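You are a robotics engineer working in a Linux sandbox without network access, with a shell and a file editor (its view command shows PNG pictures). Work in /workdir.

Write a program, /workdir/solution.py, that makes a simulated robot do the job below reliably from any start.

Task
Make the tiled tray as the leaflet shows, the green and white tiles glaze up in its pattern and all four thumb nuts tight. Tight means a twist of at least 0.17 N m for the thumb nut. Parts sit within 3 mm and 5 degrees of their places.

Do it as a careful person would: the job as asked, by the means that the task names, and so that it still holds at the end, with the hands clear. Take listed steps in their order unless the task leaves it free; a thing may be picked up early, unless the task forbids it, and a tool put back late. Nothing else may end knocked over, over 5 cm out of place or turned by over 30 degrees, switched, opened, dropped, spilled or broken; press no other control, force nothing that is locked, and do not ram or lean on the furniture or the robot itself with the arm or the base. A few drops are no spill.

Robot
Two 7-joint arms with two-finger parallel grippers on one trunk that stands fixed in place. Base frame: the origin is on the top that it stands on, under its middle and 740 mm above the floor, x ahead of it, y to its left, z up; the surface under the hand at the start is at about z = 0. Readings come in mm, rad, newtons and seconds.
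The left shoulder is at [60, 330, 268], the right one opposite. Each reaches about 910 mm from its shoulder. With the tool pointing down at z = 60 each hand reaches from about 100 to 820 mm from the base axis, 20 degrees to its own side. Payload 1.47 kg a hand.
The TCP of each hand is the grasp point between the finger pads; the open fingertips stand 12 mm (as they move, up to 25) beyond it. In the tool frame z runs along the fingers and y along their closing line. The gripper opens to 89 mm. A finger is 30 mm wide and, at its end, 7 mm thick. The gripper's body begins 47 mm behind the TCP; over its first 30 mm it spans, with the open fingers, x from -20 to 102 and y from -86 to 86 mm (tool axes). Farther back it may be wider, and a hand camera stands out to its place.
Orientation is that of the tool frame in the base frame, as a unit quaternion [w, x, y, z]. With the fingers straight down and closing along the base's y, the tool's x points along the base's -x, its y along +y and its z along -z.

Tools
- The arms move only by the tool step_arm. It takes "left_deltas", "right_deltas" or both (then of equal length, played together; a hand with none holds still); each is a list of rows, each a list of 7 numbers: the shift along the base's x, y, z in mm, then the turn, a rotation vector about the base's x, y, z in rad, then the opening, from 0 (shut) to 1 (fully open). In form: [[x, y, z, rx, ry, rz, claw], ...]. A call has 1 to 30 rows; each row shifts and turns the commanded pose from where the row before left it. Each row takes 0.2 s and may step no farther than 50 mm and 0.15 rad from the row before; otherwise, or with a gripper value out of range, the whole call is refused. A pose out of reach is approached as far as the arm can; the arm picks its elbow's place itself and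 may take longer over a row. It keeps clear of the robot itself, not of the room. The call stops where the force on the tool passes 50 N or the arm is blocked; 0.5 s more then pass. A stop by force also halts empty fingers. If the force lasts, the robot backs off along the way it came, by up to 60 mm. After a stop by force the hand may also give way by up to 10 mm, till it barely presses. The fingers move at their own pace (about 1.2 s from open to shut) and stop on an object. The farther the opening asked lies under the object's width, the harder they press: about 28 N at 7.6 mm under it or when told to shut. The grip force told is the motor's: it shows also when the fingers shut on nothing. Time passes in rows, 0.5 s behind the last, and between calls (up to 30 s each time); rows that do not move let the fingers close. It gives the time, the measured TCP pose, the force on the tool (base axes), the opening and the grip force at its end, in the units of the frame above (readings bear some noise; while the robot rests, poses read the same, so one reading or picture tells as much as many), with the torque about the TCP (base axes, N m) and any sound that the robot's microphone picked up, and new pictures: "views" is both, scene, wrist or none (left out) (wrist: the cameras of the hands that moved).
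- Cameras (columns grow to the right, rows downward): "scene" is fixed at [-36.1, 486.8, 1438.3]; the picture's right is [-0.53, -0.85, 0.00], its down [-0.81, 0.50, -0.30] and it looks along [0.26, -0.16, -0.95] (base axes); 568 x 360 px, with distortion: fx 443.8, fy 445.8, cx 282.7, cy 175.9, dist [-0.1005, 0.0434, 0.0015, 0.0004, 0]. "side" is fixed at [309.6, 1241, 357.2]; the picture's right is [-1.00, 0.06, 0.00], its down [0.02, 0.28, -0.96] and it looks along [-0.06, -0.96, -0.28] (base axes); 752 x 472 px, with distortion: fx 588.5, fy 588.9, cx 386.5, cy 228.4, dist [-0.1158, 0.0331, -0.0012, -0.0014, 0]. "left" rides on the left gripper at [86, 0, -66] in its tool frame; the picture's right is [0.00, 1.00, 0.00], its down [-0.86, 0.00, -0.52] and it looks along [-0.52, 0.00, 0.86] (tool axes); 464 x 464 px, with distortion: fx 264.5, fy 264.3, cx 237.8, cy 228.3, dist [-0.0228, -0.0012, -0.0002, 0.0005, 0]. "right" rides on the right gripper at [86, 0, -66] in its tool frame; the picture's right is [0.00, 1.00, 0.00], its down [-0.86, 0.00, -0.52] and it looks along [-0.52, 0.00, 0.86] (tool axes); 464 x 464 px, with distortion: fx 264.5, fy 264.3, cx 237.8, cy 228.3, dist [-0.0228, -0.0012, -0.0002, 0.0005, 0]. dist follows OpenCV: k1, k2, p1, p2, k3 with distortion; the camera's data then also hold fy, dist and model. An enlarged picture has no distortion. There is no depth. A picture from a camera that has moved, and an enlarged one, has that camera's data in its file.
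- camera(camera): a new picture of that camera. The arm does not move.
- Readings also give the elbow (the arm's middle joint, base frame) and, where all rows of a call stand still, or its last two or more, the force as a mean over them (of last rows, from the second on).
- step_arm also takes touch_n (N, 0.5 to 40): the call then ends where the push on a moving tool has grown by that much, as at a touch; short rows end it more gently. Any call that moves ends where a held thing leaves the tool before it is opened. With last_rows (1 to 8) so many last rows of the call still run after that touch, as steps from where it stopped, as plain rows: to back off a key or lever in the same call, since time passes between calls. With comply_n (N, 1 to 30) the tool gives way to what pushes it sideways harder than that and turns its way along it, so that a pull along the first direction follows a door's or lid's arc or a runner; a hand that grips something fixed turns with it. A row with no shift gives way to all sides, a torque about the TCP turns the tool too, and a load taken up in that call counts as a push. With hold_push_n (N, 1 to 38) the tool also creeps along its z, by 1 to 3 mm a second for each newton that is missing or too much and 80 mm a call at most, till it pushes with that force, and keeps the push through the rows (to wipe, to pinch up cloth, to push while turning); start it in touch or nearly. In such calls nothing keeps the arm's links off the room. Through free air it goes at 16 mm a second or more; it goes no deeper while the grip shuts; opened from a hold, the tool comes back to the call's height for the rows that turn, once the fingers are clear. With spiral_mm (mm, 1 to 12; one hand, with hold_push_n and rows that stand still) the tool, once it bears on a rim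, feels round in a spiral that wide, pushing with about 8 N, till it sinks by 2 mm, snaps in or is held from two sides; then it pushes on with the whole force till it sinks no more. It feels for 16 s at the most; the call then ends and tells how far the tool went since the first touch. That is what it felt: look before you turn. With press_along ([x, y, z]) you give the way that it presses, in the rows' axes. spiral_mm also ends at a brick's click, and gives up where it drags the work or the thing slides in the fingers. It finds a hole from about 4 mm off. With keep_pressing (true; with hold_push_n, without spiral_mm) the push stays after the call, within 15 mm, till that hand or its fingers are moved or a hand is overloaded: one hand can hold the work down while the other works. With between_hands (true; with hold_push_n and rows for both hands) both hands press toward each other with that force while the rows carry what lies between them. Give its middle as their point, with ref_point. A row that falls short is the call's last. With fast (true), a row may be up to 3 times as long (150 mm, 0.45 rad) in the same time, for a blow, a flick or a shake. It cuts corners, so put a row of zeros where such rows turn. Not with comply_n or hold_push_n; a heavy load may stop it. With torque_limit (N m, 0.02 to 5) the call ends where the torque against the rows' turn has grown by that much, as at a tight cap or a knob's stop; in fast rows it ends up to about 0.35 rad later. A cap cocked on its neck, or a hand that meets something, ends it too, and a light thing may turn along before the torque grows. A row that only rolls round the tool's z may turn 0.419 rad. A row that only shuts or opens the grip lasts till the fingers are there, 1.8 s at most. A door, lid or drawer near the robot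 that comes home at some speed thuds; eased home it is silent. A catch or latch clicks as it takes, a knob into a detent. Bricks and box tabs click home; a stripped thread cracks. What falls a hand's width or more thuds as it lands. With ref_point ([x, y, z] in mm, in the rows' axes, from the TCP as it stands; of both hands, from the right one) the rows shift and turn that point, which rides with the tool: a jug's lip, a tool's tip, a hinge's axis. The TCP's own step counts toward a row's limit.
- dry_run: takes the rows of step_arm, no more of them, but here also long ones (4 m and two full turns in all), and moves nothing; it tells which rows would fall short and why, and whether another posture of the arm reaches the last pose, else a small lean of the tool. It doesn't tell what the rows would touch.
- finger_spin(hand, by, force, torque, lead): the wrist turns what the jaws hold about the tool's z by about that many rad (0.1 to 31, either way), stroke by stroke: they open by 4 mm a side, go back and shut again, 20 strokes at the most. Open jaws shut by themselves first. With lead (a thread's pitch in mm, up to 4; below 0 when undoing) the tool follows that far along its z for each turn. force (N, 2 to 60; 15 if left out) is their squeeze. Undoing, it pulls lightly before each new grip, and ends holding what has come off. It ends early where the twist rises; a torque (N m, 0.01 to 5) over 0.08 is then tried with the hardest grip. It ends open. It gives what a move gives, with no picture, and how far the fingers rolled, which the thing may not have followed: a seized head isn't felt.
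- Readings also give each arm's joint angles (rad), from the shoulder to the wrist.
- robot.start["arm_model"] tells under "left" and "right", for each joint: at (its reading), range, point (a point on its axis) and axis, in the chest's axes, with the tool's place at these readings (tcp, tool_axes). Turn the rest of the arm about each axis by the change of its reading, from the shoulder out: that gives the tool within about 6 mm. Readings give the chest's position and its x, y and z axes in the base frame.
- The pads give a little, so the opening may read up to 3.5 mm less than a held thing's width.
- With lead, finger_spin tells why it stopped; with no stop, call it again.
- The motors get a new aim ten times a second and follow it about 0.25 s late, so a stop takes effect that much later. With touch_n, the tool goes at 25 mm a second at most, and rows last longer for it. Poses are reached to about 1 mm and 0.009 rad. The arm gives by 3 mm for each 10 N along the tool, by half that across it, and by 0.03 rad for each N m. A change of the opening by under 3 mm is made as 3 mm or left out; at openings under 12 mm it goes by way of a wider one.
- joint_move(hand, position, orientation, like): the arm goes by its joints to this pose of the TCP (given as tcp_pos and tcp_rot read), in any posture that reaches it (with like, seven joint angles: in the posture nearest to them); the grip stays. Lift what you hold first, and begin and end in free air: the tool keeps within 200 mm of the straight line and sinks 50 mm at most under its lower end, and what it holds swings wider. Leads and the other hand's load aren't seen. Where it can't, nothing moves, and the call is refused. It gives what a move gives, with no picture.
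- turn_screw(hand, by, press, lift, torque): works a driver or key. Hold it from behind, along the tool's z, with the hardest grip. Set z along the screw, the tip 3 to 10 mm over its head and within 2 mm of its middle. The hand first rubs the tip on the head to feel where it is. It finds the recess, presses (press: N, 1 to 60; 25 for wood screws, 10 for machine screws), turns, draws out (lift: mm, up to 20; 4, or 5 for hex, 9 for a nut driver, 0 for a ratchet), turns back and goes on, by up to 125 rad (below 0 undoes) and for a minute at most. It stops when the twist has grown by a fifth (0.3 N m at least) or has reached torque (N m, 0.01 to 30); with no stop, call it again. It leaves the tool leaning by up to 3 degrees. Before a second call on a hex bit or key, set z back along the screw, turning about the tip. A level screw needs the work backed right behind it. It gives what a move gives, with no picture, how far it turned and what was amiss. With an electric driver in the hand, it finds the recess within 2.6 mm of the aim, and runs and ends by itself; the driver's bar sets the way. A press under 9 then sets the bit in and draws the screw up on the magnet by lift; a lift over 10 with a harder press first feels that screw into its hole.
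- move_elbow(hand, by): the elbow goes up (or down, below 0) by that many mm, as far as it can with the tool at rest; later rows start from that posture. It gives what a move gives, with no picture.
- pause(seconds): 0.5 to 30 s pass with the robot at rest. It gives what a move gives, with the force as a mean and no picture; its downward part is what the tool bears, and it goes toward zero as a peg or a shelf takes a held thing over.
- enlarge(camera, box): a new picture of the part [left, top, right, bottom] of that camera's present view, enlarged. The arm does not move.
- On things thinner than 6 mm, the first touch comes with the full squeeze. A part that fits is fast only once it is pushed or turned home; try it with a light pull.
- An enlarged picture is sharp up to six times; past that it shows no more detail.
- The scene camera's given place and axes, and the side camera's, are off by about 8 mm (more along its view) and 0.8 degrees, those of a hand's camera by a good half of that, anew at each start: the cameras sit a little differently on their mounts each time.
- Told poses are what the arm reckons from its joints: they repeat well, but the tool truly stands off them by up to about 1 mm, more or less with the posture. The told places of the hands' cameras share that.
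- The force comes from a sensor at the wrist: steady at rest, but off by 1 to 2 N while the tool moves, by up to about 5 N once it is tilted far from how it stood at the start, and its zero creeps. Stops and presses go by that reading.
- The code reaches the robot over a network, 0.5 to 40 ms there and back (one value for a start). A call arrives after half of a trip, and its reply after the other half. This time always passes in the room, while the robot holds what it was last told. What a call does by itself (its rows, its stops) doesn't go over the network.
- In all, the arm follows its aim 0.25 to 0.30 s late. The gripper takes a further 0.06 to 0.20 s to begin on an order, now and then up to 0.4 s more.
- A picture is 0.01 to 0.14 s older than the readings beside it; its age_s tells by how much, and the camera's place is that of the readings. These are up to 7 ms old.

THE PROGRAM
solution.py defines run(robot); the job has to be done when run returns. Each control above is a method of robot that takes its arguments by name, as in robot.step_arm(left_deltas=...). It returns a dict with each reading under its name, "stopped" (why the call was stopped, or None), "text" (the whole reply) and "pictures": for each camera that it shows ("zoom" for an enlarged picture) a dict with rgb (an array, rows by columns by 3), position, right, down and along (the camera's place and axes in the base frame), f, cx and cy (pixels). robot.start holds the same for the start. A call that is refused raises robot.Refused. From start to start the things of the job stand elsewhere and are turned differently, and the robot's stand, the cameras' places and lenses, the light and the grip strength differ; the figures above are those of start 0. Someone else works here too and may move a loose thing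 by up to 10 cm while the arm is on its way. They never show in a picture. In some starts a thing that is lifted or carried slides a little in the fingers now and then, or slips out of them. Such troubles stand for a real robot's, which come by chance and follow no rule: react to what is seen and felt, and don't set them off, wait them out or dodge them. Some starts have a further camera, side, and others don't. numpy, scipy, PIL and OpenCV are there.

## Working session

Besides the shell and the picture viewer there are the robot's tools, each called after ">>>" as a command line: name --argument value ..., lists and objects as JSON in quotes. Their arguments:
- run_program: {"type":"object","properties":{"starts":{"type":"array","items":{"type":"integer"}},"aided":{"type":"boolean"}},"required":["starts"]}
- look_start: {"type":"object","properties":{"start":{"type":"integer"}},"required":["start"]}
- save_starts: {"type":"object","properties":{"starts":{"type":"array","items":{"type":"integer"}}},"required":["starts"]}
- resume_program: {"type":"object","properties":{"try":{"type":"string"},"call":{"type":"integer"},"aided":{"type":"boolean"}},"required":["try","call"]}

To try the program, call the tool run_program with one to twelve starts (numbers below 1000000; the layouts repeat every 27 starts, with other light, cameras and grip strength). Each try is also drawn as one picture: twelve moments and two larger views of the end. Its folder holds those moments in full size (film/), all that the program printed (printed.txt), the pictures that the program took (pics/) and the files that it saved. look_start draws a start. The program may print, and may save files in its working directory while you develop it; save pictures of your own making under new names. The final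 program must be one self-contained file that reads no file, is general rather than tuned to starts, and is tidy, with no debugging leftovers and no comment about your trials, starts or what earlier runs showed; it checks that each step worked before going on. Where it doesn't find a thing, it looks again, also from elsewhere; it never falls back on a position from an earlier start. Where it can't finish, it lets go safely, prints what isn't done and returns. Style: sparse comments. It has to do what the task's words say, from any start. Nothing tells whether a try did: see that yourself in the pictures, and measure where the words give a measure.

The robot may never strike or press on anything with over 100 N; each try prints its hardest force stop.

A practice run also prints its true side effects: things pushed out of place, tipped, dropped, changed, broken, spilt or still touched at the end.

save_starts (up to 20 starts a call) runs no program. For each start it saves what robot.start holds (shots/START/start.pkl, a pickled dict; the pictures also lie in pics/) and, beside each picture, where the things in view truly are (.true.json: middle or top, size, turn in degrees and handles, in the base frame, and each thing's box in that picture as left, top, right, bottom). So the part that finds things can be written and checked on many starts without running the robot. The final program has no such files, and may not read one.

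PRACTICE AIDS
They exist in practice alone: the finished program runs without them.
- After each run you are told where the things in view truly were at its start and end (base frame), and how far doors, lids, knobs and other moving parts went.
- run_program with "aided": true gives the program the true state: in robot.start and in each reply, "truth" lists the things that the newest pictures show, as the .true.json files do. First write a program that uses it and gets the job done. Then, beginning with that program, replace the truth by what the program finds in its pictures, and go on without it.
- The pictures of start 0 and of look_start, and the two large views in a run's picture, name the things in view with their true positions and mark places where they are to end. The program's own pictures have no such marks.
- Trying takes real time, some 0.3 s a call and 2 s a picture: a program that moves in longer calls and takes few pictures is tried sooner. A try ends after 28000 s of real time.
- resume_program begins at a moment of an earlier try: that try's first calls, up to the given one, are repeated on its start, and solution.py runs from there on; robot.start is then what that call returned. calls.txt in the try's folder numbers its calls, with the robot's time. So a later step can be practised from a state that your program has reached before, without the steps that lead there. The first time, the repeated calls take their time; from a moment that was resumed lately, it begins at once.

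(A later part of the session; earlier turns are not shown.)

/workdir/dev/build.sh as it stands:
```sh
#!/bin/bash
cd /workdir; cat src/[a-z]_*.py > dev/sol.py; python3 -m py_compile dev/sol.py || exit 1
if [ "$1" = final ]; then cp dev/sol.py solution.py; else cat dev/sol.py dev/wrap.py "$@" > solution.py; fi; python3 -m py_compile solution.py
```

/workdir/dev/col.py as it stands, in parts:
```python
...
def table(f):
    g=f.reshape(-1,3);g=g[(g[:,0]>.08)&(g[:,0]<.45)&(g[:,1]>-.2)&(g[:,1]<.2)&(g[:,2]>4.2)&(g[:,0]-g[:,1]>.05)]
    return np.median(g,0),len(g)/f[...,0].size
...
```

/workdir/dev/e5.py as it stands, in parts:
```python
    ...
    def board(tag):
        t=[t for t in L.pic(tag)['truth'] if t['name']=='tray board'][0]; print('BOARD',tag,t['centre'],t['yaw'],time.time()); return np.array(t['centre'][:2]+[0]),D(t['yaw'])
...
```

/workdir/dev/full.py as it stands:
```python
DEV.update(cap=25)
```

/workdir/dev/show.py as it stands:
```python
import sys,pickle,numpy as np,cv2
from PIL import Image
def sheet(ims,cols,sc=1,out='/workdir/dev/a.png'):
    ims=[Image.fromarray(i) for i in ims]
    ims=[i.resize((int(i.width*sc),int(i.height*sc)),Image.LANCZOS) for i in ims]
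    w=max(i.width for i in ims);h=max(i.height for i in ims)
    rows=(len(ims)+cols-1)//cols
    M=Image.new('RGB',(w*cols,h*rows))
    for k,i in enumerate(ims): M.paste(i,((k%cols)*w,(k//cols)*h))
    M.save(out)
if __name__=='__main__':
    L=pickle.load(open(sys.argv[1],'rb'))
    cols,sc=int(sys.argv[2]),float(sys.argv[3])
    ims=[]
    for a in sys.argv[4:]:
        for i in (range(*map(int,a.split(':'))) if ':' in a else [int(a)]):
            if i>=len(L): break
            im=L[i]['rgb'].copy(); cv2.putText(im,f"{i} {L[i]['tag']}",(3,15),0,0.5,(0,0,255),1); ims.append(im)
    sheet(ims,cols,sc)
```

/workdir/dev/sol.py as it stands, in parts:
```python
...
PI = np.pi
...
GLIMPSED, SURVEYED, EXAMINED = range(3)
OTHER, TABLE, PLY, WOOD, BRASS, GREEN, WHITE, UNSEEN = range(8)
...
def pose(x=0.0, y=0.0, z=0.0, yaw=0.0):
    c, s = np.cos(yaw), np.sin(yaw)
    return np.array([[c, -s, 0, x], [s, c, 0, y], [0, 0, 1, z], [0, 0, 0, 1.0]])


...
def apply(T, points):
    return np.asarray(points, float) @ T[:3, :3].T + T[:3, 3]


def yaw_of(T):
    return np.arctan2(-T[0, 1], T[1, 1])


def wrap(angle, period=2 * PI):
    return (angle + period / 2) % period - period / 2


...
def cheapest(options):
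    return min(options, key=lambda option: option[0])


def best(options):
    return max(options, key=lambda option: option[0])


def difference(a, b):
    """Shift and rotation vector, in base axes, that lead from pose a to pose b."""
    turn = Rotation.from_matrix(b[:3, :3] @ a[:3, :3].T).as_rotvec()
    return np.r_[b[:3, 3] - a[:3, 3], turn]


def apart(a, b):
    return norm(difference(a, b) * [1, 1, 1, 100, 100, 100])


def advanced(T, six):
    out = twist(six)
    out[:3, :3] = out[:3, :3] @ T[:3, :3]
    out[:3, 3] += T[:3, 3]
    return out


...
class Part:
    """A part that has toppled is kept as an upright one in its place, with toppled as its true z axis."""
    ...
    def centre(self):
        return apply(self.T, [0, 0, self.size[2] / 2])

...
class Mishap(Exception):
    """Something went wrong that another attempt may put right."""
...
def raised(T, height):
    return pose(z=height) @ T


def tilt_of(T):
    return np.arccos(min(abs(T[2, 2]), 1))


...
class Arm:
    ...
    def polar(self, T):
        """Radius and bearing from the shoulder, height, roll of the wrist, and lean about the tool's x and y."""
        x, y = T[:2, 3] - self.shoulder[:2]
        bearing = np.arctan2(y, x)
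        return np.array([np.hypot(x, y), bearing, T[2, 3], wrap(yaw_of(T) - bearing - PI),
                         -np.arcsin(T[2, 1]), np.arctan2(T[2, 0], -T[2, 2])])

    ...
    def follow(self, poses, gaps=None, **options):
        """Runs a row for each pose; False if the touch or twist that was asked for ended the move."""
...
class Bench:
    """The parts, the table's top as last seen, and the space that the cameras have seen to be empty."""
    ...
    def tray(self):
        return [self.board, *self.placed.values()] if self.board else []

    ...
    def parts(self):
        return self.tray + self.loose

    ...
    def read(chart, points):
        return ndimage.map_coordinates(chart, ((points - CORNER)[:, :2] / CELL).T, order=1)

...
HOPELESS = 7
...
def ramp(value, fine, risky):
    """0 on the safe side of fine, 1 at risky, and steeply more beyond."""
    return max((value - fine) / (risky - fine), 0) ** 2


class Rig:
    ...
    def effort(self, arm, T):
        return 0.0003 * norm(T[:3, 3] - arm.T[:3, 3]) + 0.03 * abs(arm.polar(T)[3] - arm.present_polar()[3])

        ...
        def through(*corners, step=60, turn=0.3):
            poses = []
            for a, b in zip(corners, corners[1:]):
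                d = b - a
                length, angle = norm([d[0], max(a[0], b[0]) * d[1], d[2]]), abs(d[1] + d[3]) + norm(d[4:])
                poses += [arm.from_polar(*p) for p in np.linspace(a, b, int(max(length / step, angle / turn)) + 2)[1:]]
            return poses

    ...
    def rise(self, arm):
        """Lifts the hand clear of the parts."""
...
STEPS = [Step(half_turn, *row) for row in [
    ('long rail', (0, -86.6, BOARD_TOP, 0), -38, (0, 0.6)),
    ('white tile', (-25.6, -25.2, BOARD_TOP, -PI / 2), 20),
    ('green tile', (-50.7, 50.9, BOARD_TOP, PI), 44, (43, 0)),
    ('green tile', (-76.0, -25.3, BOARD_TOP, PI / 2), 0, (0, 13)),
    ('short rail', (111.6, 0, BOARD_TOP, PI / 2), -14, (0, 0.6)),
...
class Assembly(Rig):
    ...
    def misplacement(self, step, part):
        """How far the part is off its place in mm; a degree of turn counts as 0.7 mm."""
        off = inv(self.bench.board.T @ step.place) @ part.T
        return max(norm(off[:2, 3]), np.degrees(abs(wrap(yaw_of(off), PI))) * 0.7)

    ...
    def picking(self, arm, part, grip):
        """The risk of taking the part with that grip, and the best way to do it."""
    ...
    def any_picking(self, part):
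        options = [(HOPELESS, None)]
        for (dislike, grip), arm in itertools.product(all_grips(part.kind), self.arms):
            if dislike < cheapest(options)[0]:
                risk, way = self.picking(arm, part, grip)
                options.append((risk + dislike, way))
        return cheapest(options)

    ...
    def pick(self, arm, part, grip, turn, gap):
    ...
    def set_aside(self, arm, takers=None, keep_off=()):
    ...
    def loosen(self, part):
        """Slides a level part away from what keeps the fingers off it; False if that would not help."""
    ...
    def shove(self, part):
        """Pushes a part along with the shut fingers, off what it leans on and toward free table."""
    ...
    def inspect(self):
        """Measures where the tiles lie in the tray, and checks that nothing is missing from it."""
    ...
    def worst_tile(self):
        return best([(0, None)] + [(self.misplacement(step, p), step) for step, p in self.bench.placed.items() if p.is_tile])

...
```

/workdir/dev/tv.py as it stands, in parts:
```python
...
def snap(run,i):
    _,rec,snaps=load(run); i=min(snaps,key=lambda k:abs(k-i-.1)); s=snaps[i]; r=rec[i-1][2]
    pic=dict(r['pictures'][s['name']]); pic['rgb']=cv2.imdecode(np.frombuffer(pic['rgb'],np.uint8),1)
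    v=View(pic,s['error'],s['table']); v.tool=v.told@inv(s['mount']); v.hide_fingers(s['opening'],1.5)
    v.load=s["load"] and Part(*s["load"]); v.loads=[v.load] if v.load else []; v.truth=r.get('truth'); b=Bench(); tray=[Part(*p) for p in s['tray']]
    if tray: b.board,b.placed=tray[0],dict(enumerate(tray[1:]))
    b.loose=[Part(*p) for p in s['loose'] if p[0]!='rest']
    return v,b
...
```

View /workdir/dev/a.png

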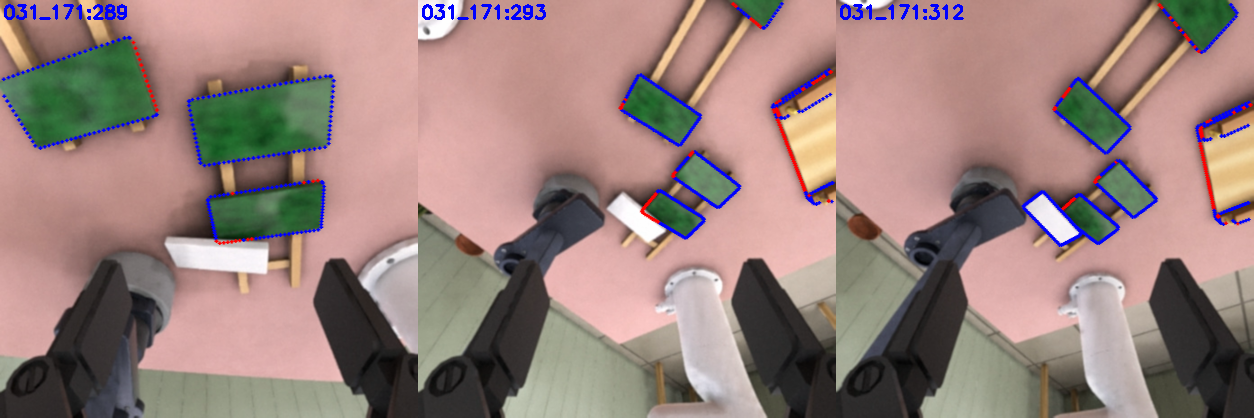

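```bash
cd /workdir && python3 - <<'EOF'
import sys
sys.path.insert(0,'/workdir/dev'); from ed import Ed
Ed('a').r('''def box_points(boxes, step):''','''def between(a, b, step, turn):
    """Poses at even steps from just after a up to b."""
    six = difference(a, b)
    count = int(max(norm(six[:3]) / step, norm(six[3:]) / turn)) + 1
    return [advanced(a, six * (i + 1) / count) for i in range(count)]


def box_points(boxes, step):''').w()
Ed('b').d('line','''
    def line(self, target, step=25.0, turn=0.14, **options):
        return self.follow(between(self.T, target, step, turn), **options)

    def sink(self, target):
        """Goes down through space that should be free, slowly enough to stop if it is not."""
        if not self.line(target, 10, touch_n=9):
            raise Mishap(f'the {self.name} hand met something on its way down')
''').r('''                      box_points([(-38, -45, -280, 38, 45, -200)], 100)])''','''                      box_points([(-46, -40, -130, -46, 40, -85)], 21)[::1],
                      box_points([(-38, -45, -280, 38, 45, -200)], 100)])''').r('''    return np.vstack([box_points(fingers[::4], 8), box_points(fingers, 20),
                      box_points([(68, -18, -88, 102, 18, -47), (-38, -55, -130, 38, 55, -85)], 50),
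                      box_points([(-46, -40, -130, -46, 40, -85)], 21)[::1],
''','''    back = list(itertools.product([-45], (-32, -16, 0, 16, 32), (-85, -100, -115)))
    return np.vstack([box_points(fingers[::4], 8), box_points(fingers, 20), back,
                      box_points([(68, -18, -88, 102, 18, -47), (-38, -55, -130, 38, 55, -85)], 50),
''').w()
Ed('c').r('''    def confirm(self, view, part):''','''    def slideway(self, tile, home):
        """Poses that take the tile as near to its home as the parts beside it allow."""
        goal = advanced(tile.T, [*(home - tile.T)[:2, 3], 0, 0, 0, wrap(yaw_of(home) - yaw_of(tile.T), PI)])
        beside = [p for p in self.parts[1:] if p is not tile and p.T[2, 3] < tile.centre[2] < p.top]
        fine, path = np.array([1, 1, 0, 0, 0, 0.008]), [tile.T]

        def cost(T):
            return apart(T, goal) + 3 * sum(max(overlap(T, tile.size, p) + 0.7, 0) for p in beside)

        while apart(path[-1], goal) > 3:
            onward = difference(path[-1], goal).clip(-3 * fine, 3 * fine)
            moves = itertools.product(*[{0, -small, small, large} for small, large in zip(fine, onward)])
            T = min((advanced(path[-1], move) for move in moves), key=cost)
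            if cost(T) > cost(path[-1]) - 0.01:
                return path
            path.append(T)
        return path + [goal]

    def confirm(self, view, part):''').r('''def clearance(points, parts):''','''def overlap(T, size, part):
    """How deep a rectangle at that pose cuts into the part, seen from above; below zero if they are apart."""
    axes = np.vstack([T[:2, :2].T, part.T[:2, :2].T])
    widths = abs(axes @ T[:2, :2]) @ size[:2] + abs(axes @ part.T[:2, :2]) @ part.size[:2]
    return (widths / 2 - abs(axes @ (T - part.T)[:2, 3])).min()


def clearance(points, parts):''').w()
e=Ed('e')
e.r('''                points = apply(T @ inv(arm.grasp), body)
                risk = rough + self.risk(arm, T @ inv(arm.grasp), body, bench.parts)
                risk += ramp(bench.read(room, points[points[:, 2] < 25]).min(), 15, 5)
                if risk < cheapest(options)[0]:
                    taking = min(self.picking(taker, Part(kind, T), grip)[0] for taker, grip in takers)
                    options.append((risk + min(taking, 4), T @ inv(arm.grasp)))
''','''                tool = T @ inv(arm.grasp)
                points, tilt = apply(tool, body), tilt_of(tool)
                risk = rough + max(self.risk(arm, tool, body, bench.parts), self.risk(arm, raised(tool, 70), body))
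                risk += ramp(bench.read(room, points[points[:, 2] < 25 + 40 * tilt ** 2]).min(), 15, 5)
                risk += 8 * tilt ** 2 * self.effort(arm, tool)
                if risk < cheapest(options)[0]:
                    taking = min(self.picking(taker, Part(kind, T), grip)[0] for taker, grip in takers)
                    options.append((risk + min(taking, 4), tool))
''')
e.r('''        arm.line(raised(target, 34))
        arm.line(raised(target, 22))
        self.failed_picks.append(part.centre)
''','''        self.failed_picks.append(part.centre)
        arm.line(raised(target, 55))
        arm.sink(raised(target, 34))
        arm.sink(raised(target, 22))
''')
e.r("        arm.line(raised(target, 16), 12)\n","        arm.sink(raised(target, 16))\n")
e.r("        arm.line(raised(T, 6), 16)\n","        arm.sink(raised(T, 6))\n")
e.r("        arm.line(raised(T, 14), 16)\n","        arm.sink(raised(T, 14))\n")
e.d('move_aside','''
    def move_aside(self, part, takers=None, keep_off=()):
        _, way = self.any_picking(part)
        if not way:
            part.trust = GLIMPSED
            if not self.loosen(part) and not self.shove(part):
                self.remove_neighbour(part)
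            raise Mishap(f'neither hand can take the {part.kind}')
        self.pick(*way)
        self.set_aside(way[0], takers, keep_off)

    def remove_neighbour(self, part):
        neighbours = [p for p in self.bench.loose if p is not part and clearance(part.points(10), [p]) < 25]
        _, way = cheapest([(HOPELESS, None)] + [self.any_picking(p) for p in neighbours])
        if way:
            self.pick(*way)
            self.set_aside(way[0])
''')
e.r('''False if that would not help."""
''','''False if that would not help."""
        if part.material == BRASS or tilt_of(part.T) > 0.12:
            return False
''').r('''            self.drag(part, goal)
            part.T = goal
''','''            self.drag(part, between(start, goal, 3, 0.02))
''')
e.r('''off what it leans on and toward free table."""''','''off what it leans on; False if they can't get behind it."""''')
e.r('''            part.T = pose(*0.8 * motion[:2, 3]) @ part.T
''','''            part.T = pose(*0.8 * motion[:2, 3]) @ part.T
        return arm is not None
''')
e.r('''    def drag(self, part, goal):
        """Slides a tile or rail to the goal by pressing the spread fingertips on it."""
        gap, motion, options = 56, goal @ inv(part.T), []
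''','''    def drag(self, part, path):
        """Slides a tile or rail along the path by pressing the spread fingertips on it."""
        gap, motion, options = 56, path[-1] @ inv(part.T), []
''').r('''        arm.line(motion @ arm.T, 3, 0.02)
        self.rise(arm)
''','''        arm.follow([stage @ inv(part.T) @ arm.T for stage in path])
        part.T = path[-1]
        self.rise(arm)
''')
e.d('slide_home','''
    def slide_home(self, steps):
        """Slides that one of the steps' tiles which gets farthest; if all are hemmed in, one is pushed through."""
        bench, options = self.bench, []
        for step in steps:
            tile, home = bench.placed[step], bench.board.T @ step.place
            goal = advanced(tile.T, [*(home - tile.T)[:2, 3], 0, 0, 0, wrap(yaw_of(home) - yaw_of(tile.T), PI)])
            path = bench.slideway(tile, goal)
            options += [(apart(tile.T, goal) - apart(path[-1], goal), tile, path), (1, tile, between(tile.T, goal, 3, 0.02)[:4])]
        self.drag(*best(options)[1:])
''')
e.d('worst_tile','''
    def stray_tiles(self, allowed):
        return [step for step, part in self.bench.placed.items() if part.is_tile and self.misplacement(step, part) > allowed]
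''')
e.d('true_up','''
    def true_up(self):
        for allowed in (1.4, 1.6, 1.8, 2.0, 2.0, 2.2, 2.2, 2.4):
            self.inspect()
            if not self.stray_tiles(allowed):
                return
            self.slide_home(self.stray_tiles(allowed))
        raise Mishap('a tile does not slide to its place')
''')
e.r("if self.worst_tile()[0] > 2.5:","if self.stray_tiles(2.5):")
e.r('''                if 'tile' in step.kind and self.misplacement(step, self.bench.placed[step]) > 5:
                    self.slide_home(step)
''','''                if step in self.stray_tiles(5):
                    self.slide_home([step])
''').w()
Ed('c').r('''    def slideway(self, tile, home):
        """Poses that take the tile as near to its home as the parts beside it allow."""
        goal = advanced(tile.T, [*(home - tile.T)[:2, 3], 0, 0, 0, wrap(yaw_of(home) - yaw_of(tile.T), PI)])
''','''    def slideway(self, tile, goal):
        """Poses that take the tile as near to the goal as the parts beside it allow."""
''').w()
EOF
dev/build.sh dev/full.py; cat > dev/t39.py <<'EOF'
from tv import *
import sol
rng=np.random.default_rng(1)
def mk():
    j=Assembly.__new__(Assembly); j.bench=b=Bench(); b.board=Part('board',pose(300,0,0,rng.uniform(-3,3))); j.log=[]
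    def drag(p,path):
        o=[q for q in b.parts[1:] if q is not p]; pen=lambda T:max(overlap(T,p.size,q) for q in o); p0=max(pen(p.T),0)
        ok=[T for T in itertools.takewhile(lambda T:pen(T)<p0+1.5,path)]
        j.log.append('%d/%d'%(len(ok),len(path))); p.T=ok[-1] if ok else p.T
    j.drag=drag; return j,b
def solve(j):
    t=time.time()
    for i in range(16):
        if not j.stray_tiles(1.4): return 'ok %s %.1fs'%(' '.join(j.log),time.time()-t)
        j.slide_home(j.stray_tiles(1.4))
    return 'FAIL '+' '.join(j.log)
for n in (513,545,600,700,781,900):
    v,s=snap('031_141',n); j,b=mk(); b.board=s.board
    for p in s.tray[1:]:
        if p.is_tile: s.confirm(v,p)
        st=min((x for x in STEPS if x.kind==p.kind and x not in b.placed),key=lambda x:j.misplacement(x,p)); b.placed[st]=p
    if n==513: b.placed[STEPS[5]].T=pose(185.5,24.7,10,np.radians(149.9))
    print(n,[round(j.misplacement(*x)) for x in b.placed.items()],solve(j))
for k in (4,5,6,7):
  for rep in range(2):
    j,b=mk()
    for st in STEPS[:k+1]: b.placed[st]=Part(st.kind,b.board.T@(st.laid if st is STEPS[k] else st.place)@pose(*rng.uniform(-.9,.9,2),0,rng.normal()*.01))
    print('plain',k,solve(j))
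res=[]
for rep in range(30):
    j,b=mk(); k=rng.integers(3,8)
    for st in STEPS[:k+1]: b.placed[st]=Part(st.kind,b.board.T@st.place)
    for _ in range(1500):
        st=STEPS[rng.integers(2,k+1)]; p=b.placed[st]; T=p.T@pose(*rng.normal(0,3,2),0,rng.normal()*.04)
        if max(overlap(T,p.size,q) for q in b.parts[1:] if q is not p)<0 and j.misplacement(st,Part(p.kind,T))<25: p.T=T
    res.append(solve(j))
print(sum(r[:2]=='ok' for r in res),res[:3],[r for r in res if r[0]=='F'][:4])
EOF
cd dev; python3 t39.py
```

```text
513 [0, 0, 8, 5, 2, 48] FAIL 6/6 4/4 2/2 0/4 0/4 0/4 0/4 0/4 0/4 0/4 0/4 0/4 0/4 0/4 0/4 0/4
545 [0, 0, 14, 8, 5, 0] ok 9/9 5/5 3/3 0.2s
600 [0, 0, 14, 8, 5, 31] FAIL 5/5 0/4 0/4 0/4 0/4 0/4 0/4 0/4 0/4 0/4 0/4 0/4 0/4 0/4 0/4 0/4
700 [0, 0, 14, 10, 14, 0] ok 11/11 6/6 5/5 0.2s
781 [0, 0, 0, 17, 14, 15] ok 19/19 7/7 5/5 0.3s
900 [0, 0, 20, 14, 27, 16] FAIL 1/12 1/12 1/12 1/12 1/12 1/12 1/12 1/12 1/12 1/12 1/12 1/12 1/12 1/12 1/12 1/12
plain 4 ok 15/15 0.1s
plain 4 ok 16/16 0.1s
plain 5 ok 15/15 0.1s
plain 5 ok 13/13 0.1s
plain 6 ok 5/5 0.0s
plain 6 ok 5/5 0.0s
plain 7 ok 5/5 0.0s
plain 7 ok 6/6 0.0s
30 ['ok 5/5 5/5 3/3 3/3 3/3 3/3 3/3 3/3 0.4s', 'ok 5/5 4/4 4/4 3/3 0.1s', 'ok 6/7 5/5 7/7 5/5 5/5 4/4 3/3 2/2 0.8s'] []
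```

```bash
cd /workdir && python3 - <<'EOF'
import sys
sys.path.insert(0,'/workdir/dev'); from ed import Ed
e=Ed('e')
e.d('slide_home','''
    def slide(self, step, place):
        """Slides the step's tile toward that place on the board; False if it is hemmed in."""
        tile, aim = self.bench.placed[step], self.bench.board.T @ place
        goal = advanced(tile.T, [*(aim - tile.T)[:2, 3], 0, 0, 0, wrap(yaw_of(aim) - yaw_of(tile.T), PI)])
        path = self.bench.slideway(tile, goal)
        if apart(path[-1], goal) > max(apart(tile.T, goal) - 2, 1):
            return False
        self.drag(tile, path)
        return True
''')
e.d('stray_tiles','''
    def stray_tiles(self, allowed):
        return [step for step in STEPS if 'tile' in step.kind and step in self.bench.placed
                and self.misplacement(step, self.bench.placed[step]) >= allowed]
''')
e.d('true_up','''
    def true_up(self):
        """Slides the tiles to their places; if they block each other, the outer ones are first drawn back."""
        for allowed in (1.4, 1.6, 1.8, 2.0, 2.0, 2.2, 2.2, 2.4):
            self.inspect()
            if not self.stray_tiles(allowed):
                return
            if not any(self.slide(step, step.place) for step in self.stray_tiles(allowed)):
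                for step in reversed(self.stray_tiles(0)):
                    self.slide(step, step.laid)
        raise Mishap('a tile does not slide to its place')
''').r("self.slide_home([step])","self.slide(step, step.place)").w()
t=Ed('/workdir/dev/t39.py')
t.d('solve','''
def solve(j):
    t=time.time(); j.inspect=lambda:None
    for i in range(3):
        try: j.true_up(); return 'ok %s %.1fs'%(' '.join(j.log),time.time()-t)
        except Mishap: pass
    return 'FAIL '+' '.join(j.log[:12])
''').r("range(30)","range(100)").w()
EOF
dev/build.sh dev/full.py; cd dev; python3 t39.py | grep -v plain
```

```text
513 [0, 0, 8, 5, 2, 48] ok 6/6 4/4 2/2 7/7 15/15 2/2 2/2 15/15 15/15 0.4s
545 [0, 0, 14, 8, 5, 0] ok 9/9 5/5 3/3 0.1s
600 [0, 0, 14, 8, 5, 31] ok 5/5 13/13 9/9 6/6 15/15 15/15 0.5s
700 [0, 0, 14, 10, 14, 0] ok 11/11 6/6 5/5 0.1s
781 [0, 0, 0, 17, 14, 15] ok 19/19 5/5 7/7 0.2s
900 [0, 0, 20, 14, 27, 16] ok 6/6 6/9 4/4 10/10 11/11 14/14 10/10 15/15 15/15 0.8s
93 ['ok 3/3 5/5 3/3 3/3 3/3 8/8 0.2s', 'ok 3/3 4/4 4/4 5/5 0.1s', 'ok 4/4 5/5 7/7 5/5 6/6 7/7 0.2s'] ['FAIL 4/5 1/2 1/2 1/2 1/2 1/2 1/2 1/2 1/2 1/2 1/2 1/2', 'FAIL 4/5 1/2 1/2 1/2 1/2 1/2 1/2 1/2 1/2 1/2 1/2 1/2', 'FAIL 3/4 1/2 1/2 1/2 1/2 1/2 1/2 1/2 1/2 1/2 1/2 1/2', 'FAIL 4/4 4/4 4/5 1/2 1/2 1/2 1/2 1/2 1/2 1/2 1/2 1/2']
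```

```bash
cd /workdir && python3 - <<'EOF'
import sys
sys.path.insert(0,'/workdir/dev'); from ed import Ed
Ed('c').r("        while apart(path[-1], goal) > 3:\n","        while True:\n").r('''                return path
            path.append(T)
        return path + [goal]
''','''                return path + [goal] * int(apart(path[-1], goal) < 2)
            path.append(T)
''').r("return path + [goal] * int(apart(path[-1], goal) < 2)","return path + [goal] if apart(path[-1], goal) < 2 else path").w()
EOF
dev/build.sh dev/full.py; cd dev; python3 t39.py | cut -c1-250; cd ..; sed -i 's/seed=3/seed=3/' dev/inject.py; python3 - <<'EOF'
import sys
sys.path.insert(0,'/workdir/dev'); from ed import Ed
Ed('/workdir/dev/inject.py').r("rng.random() < .6 and","rng.random() < .6 and 330 < arm.polar(arm.T)[0] < 560 and").w()
EOF
dev/build.sh dev/full.py; cd dev; STEPS=7 timeout 500 python3 fake.py 0 | cut -c1-250
```

```text
513 [0, 0, 8, 5, 2, 48] ok 6/6 5/5 3/3 8/8 16/16 2/2 2/2 16/16 16/16 0.5s
545 [0, 0, 14, 8, 5, 0] ok 10/10 6/6 4/4 0.1s
600 [0, 0, 14, 8, 5, 31] ok 6/6 14/14 10/10 7/7 16/16 16/16 0.5s
700 [0, 0, 14, 10, 14, 0] ok 13/13 7/7 6/6 0.2s
781 [0, 0, 0, 17, 14, 15] ok 19/19 6/6 7/7 3/3 0.2s
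900 [0, 0, 20, 14, 27, 16] ok 6/6 6/9 4/4 11/11 12/12 15/15 11/11 16/16 16/16 0.8s
plain 4 ok 16/16 0.1s
plain 4 ok 17/17 0.1s
plain 5 ok 16/16 0.1s
plain 5 ok 14/14 0.1s
plain 6 ok 6/6 0.0s
plain 6 ok 6/6 0.0s
plain 7 ok 6/6 0.0s
plain 7 ok 7/7 0.0s
100 ['ok 3/3 6/6 5/5 4/4 4/4 9/9 0.2s', 'ok 5/5 5/5 5/5 6/6 0.1s', 'ok 5/5 6/6 8/8 6/6 7/7 8/8 0.3s'] []
0 sim 459 real 29 cpu 29 placed 7 tight 0 
```

```bash
cd /workdir && rm -rf keep/src_032 && cp -r src keep/src_032 && dev/build.sh dev/inject.py
```

```text
(no output)
```

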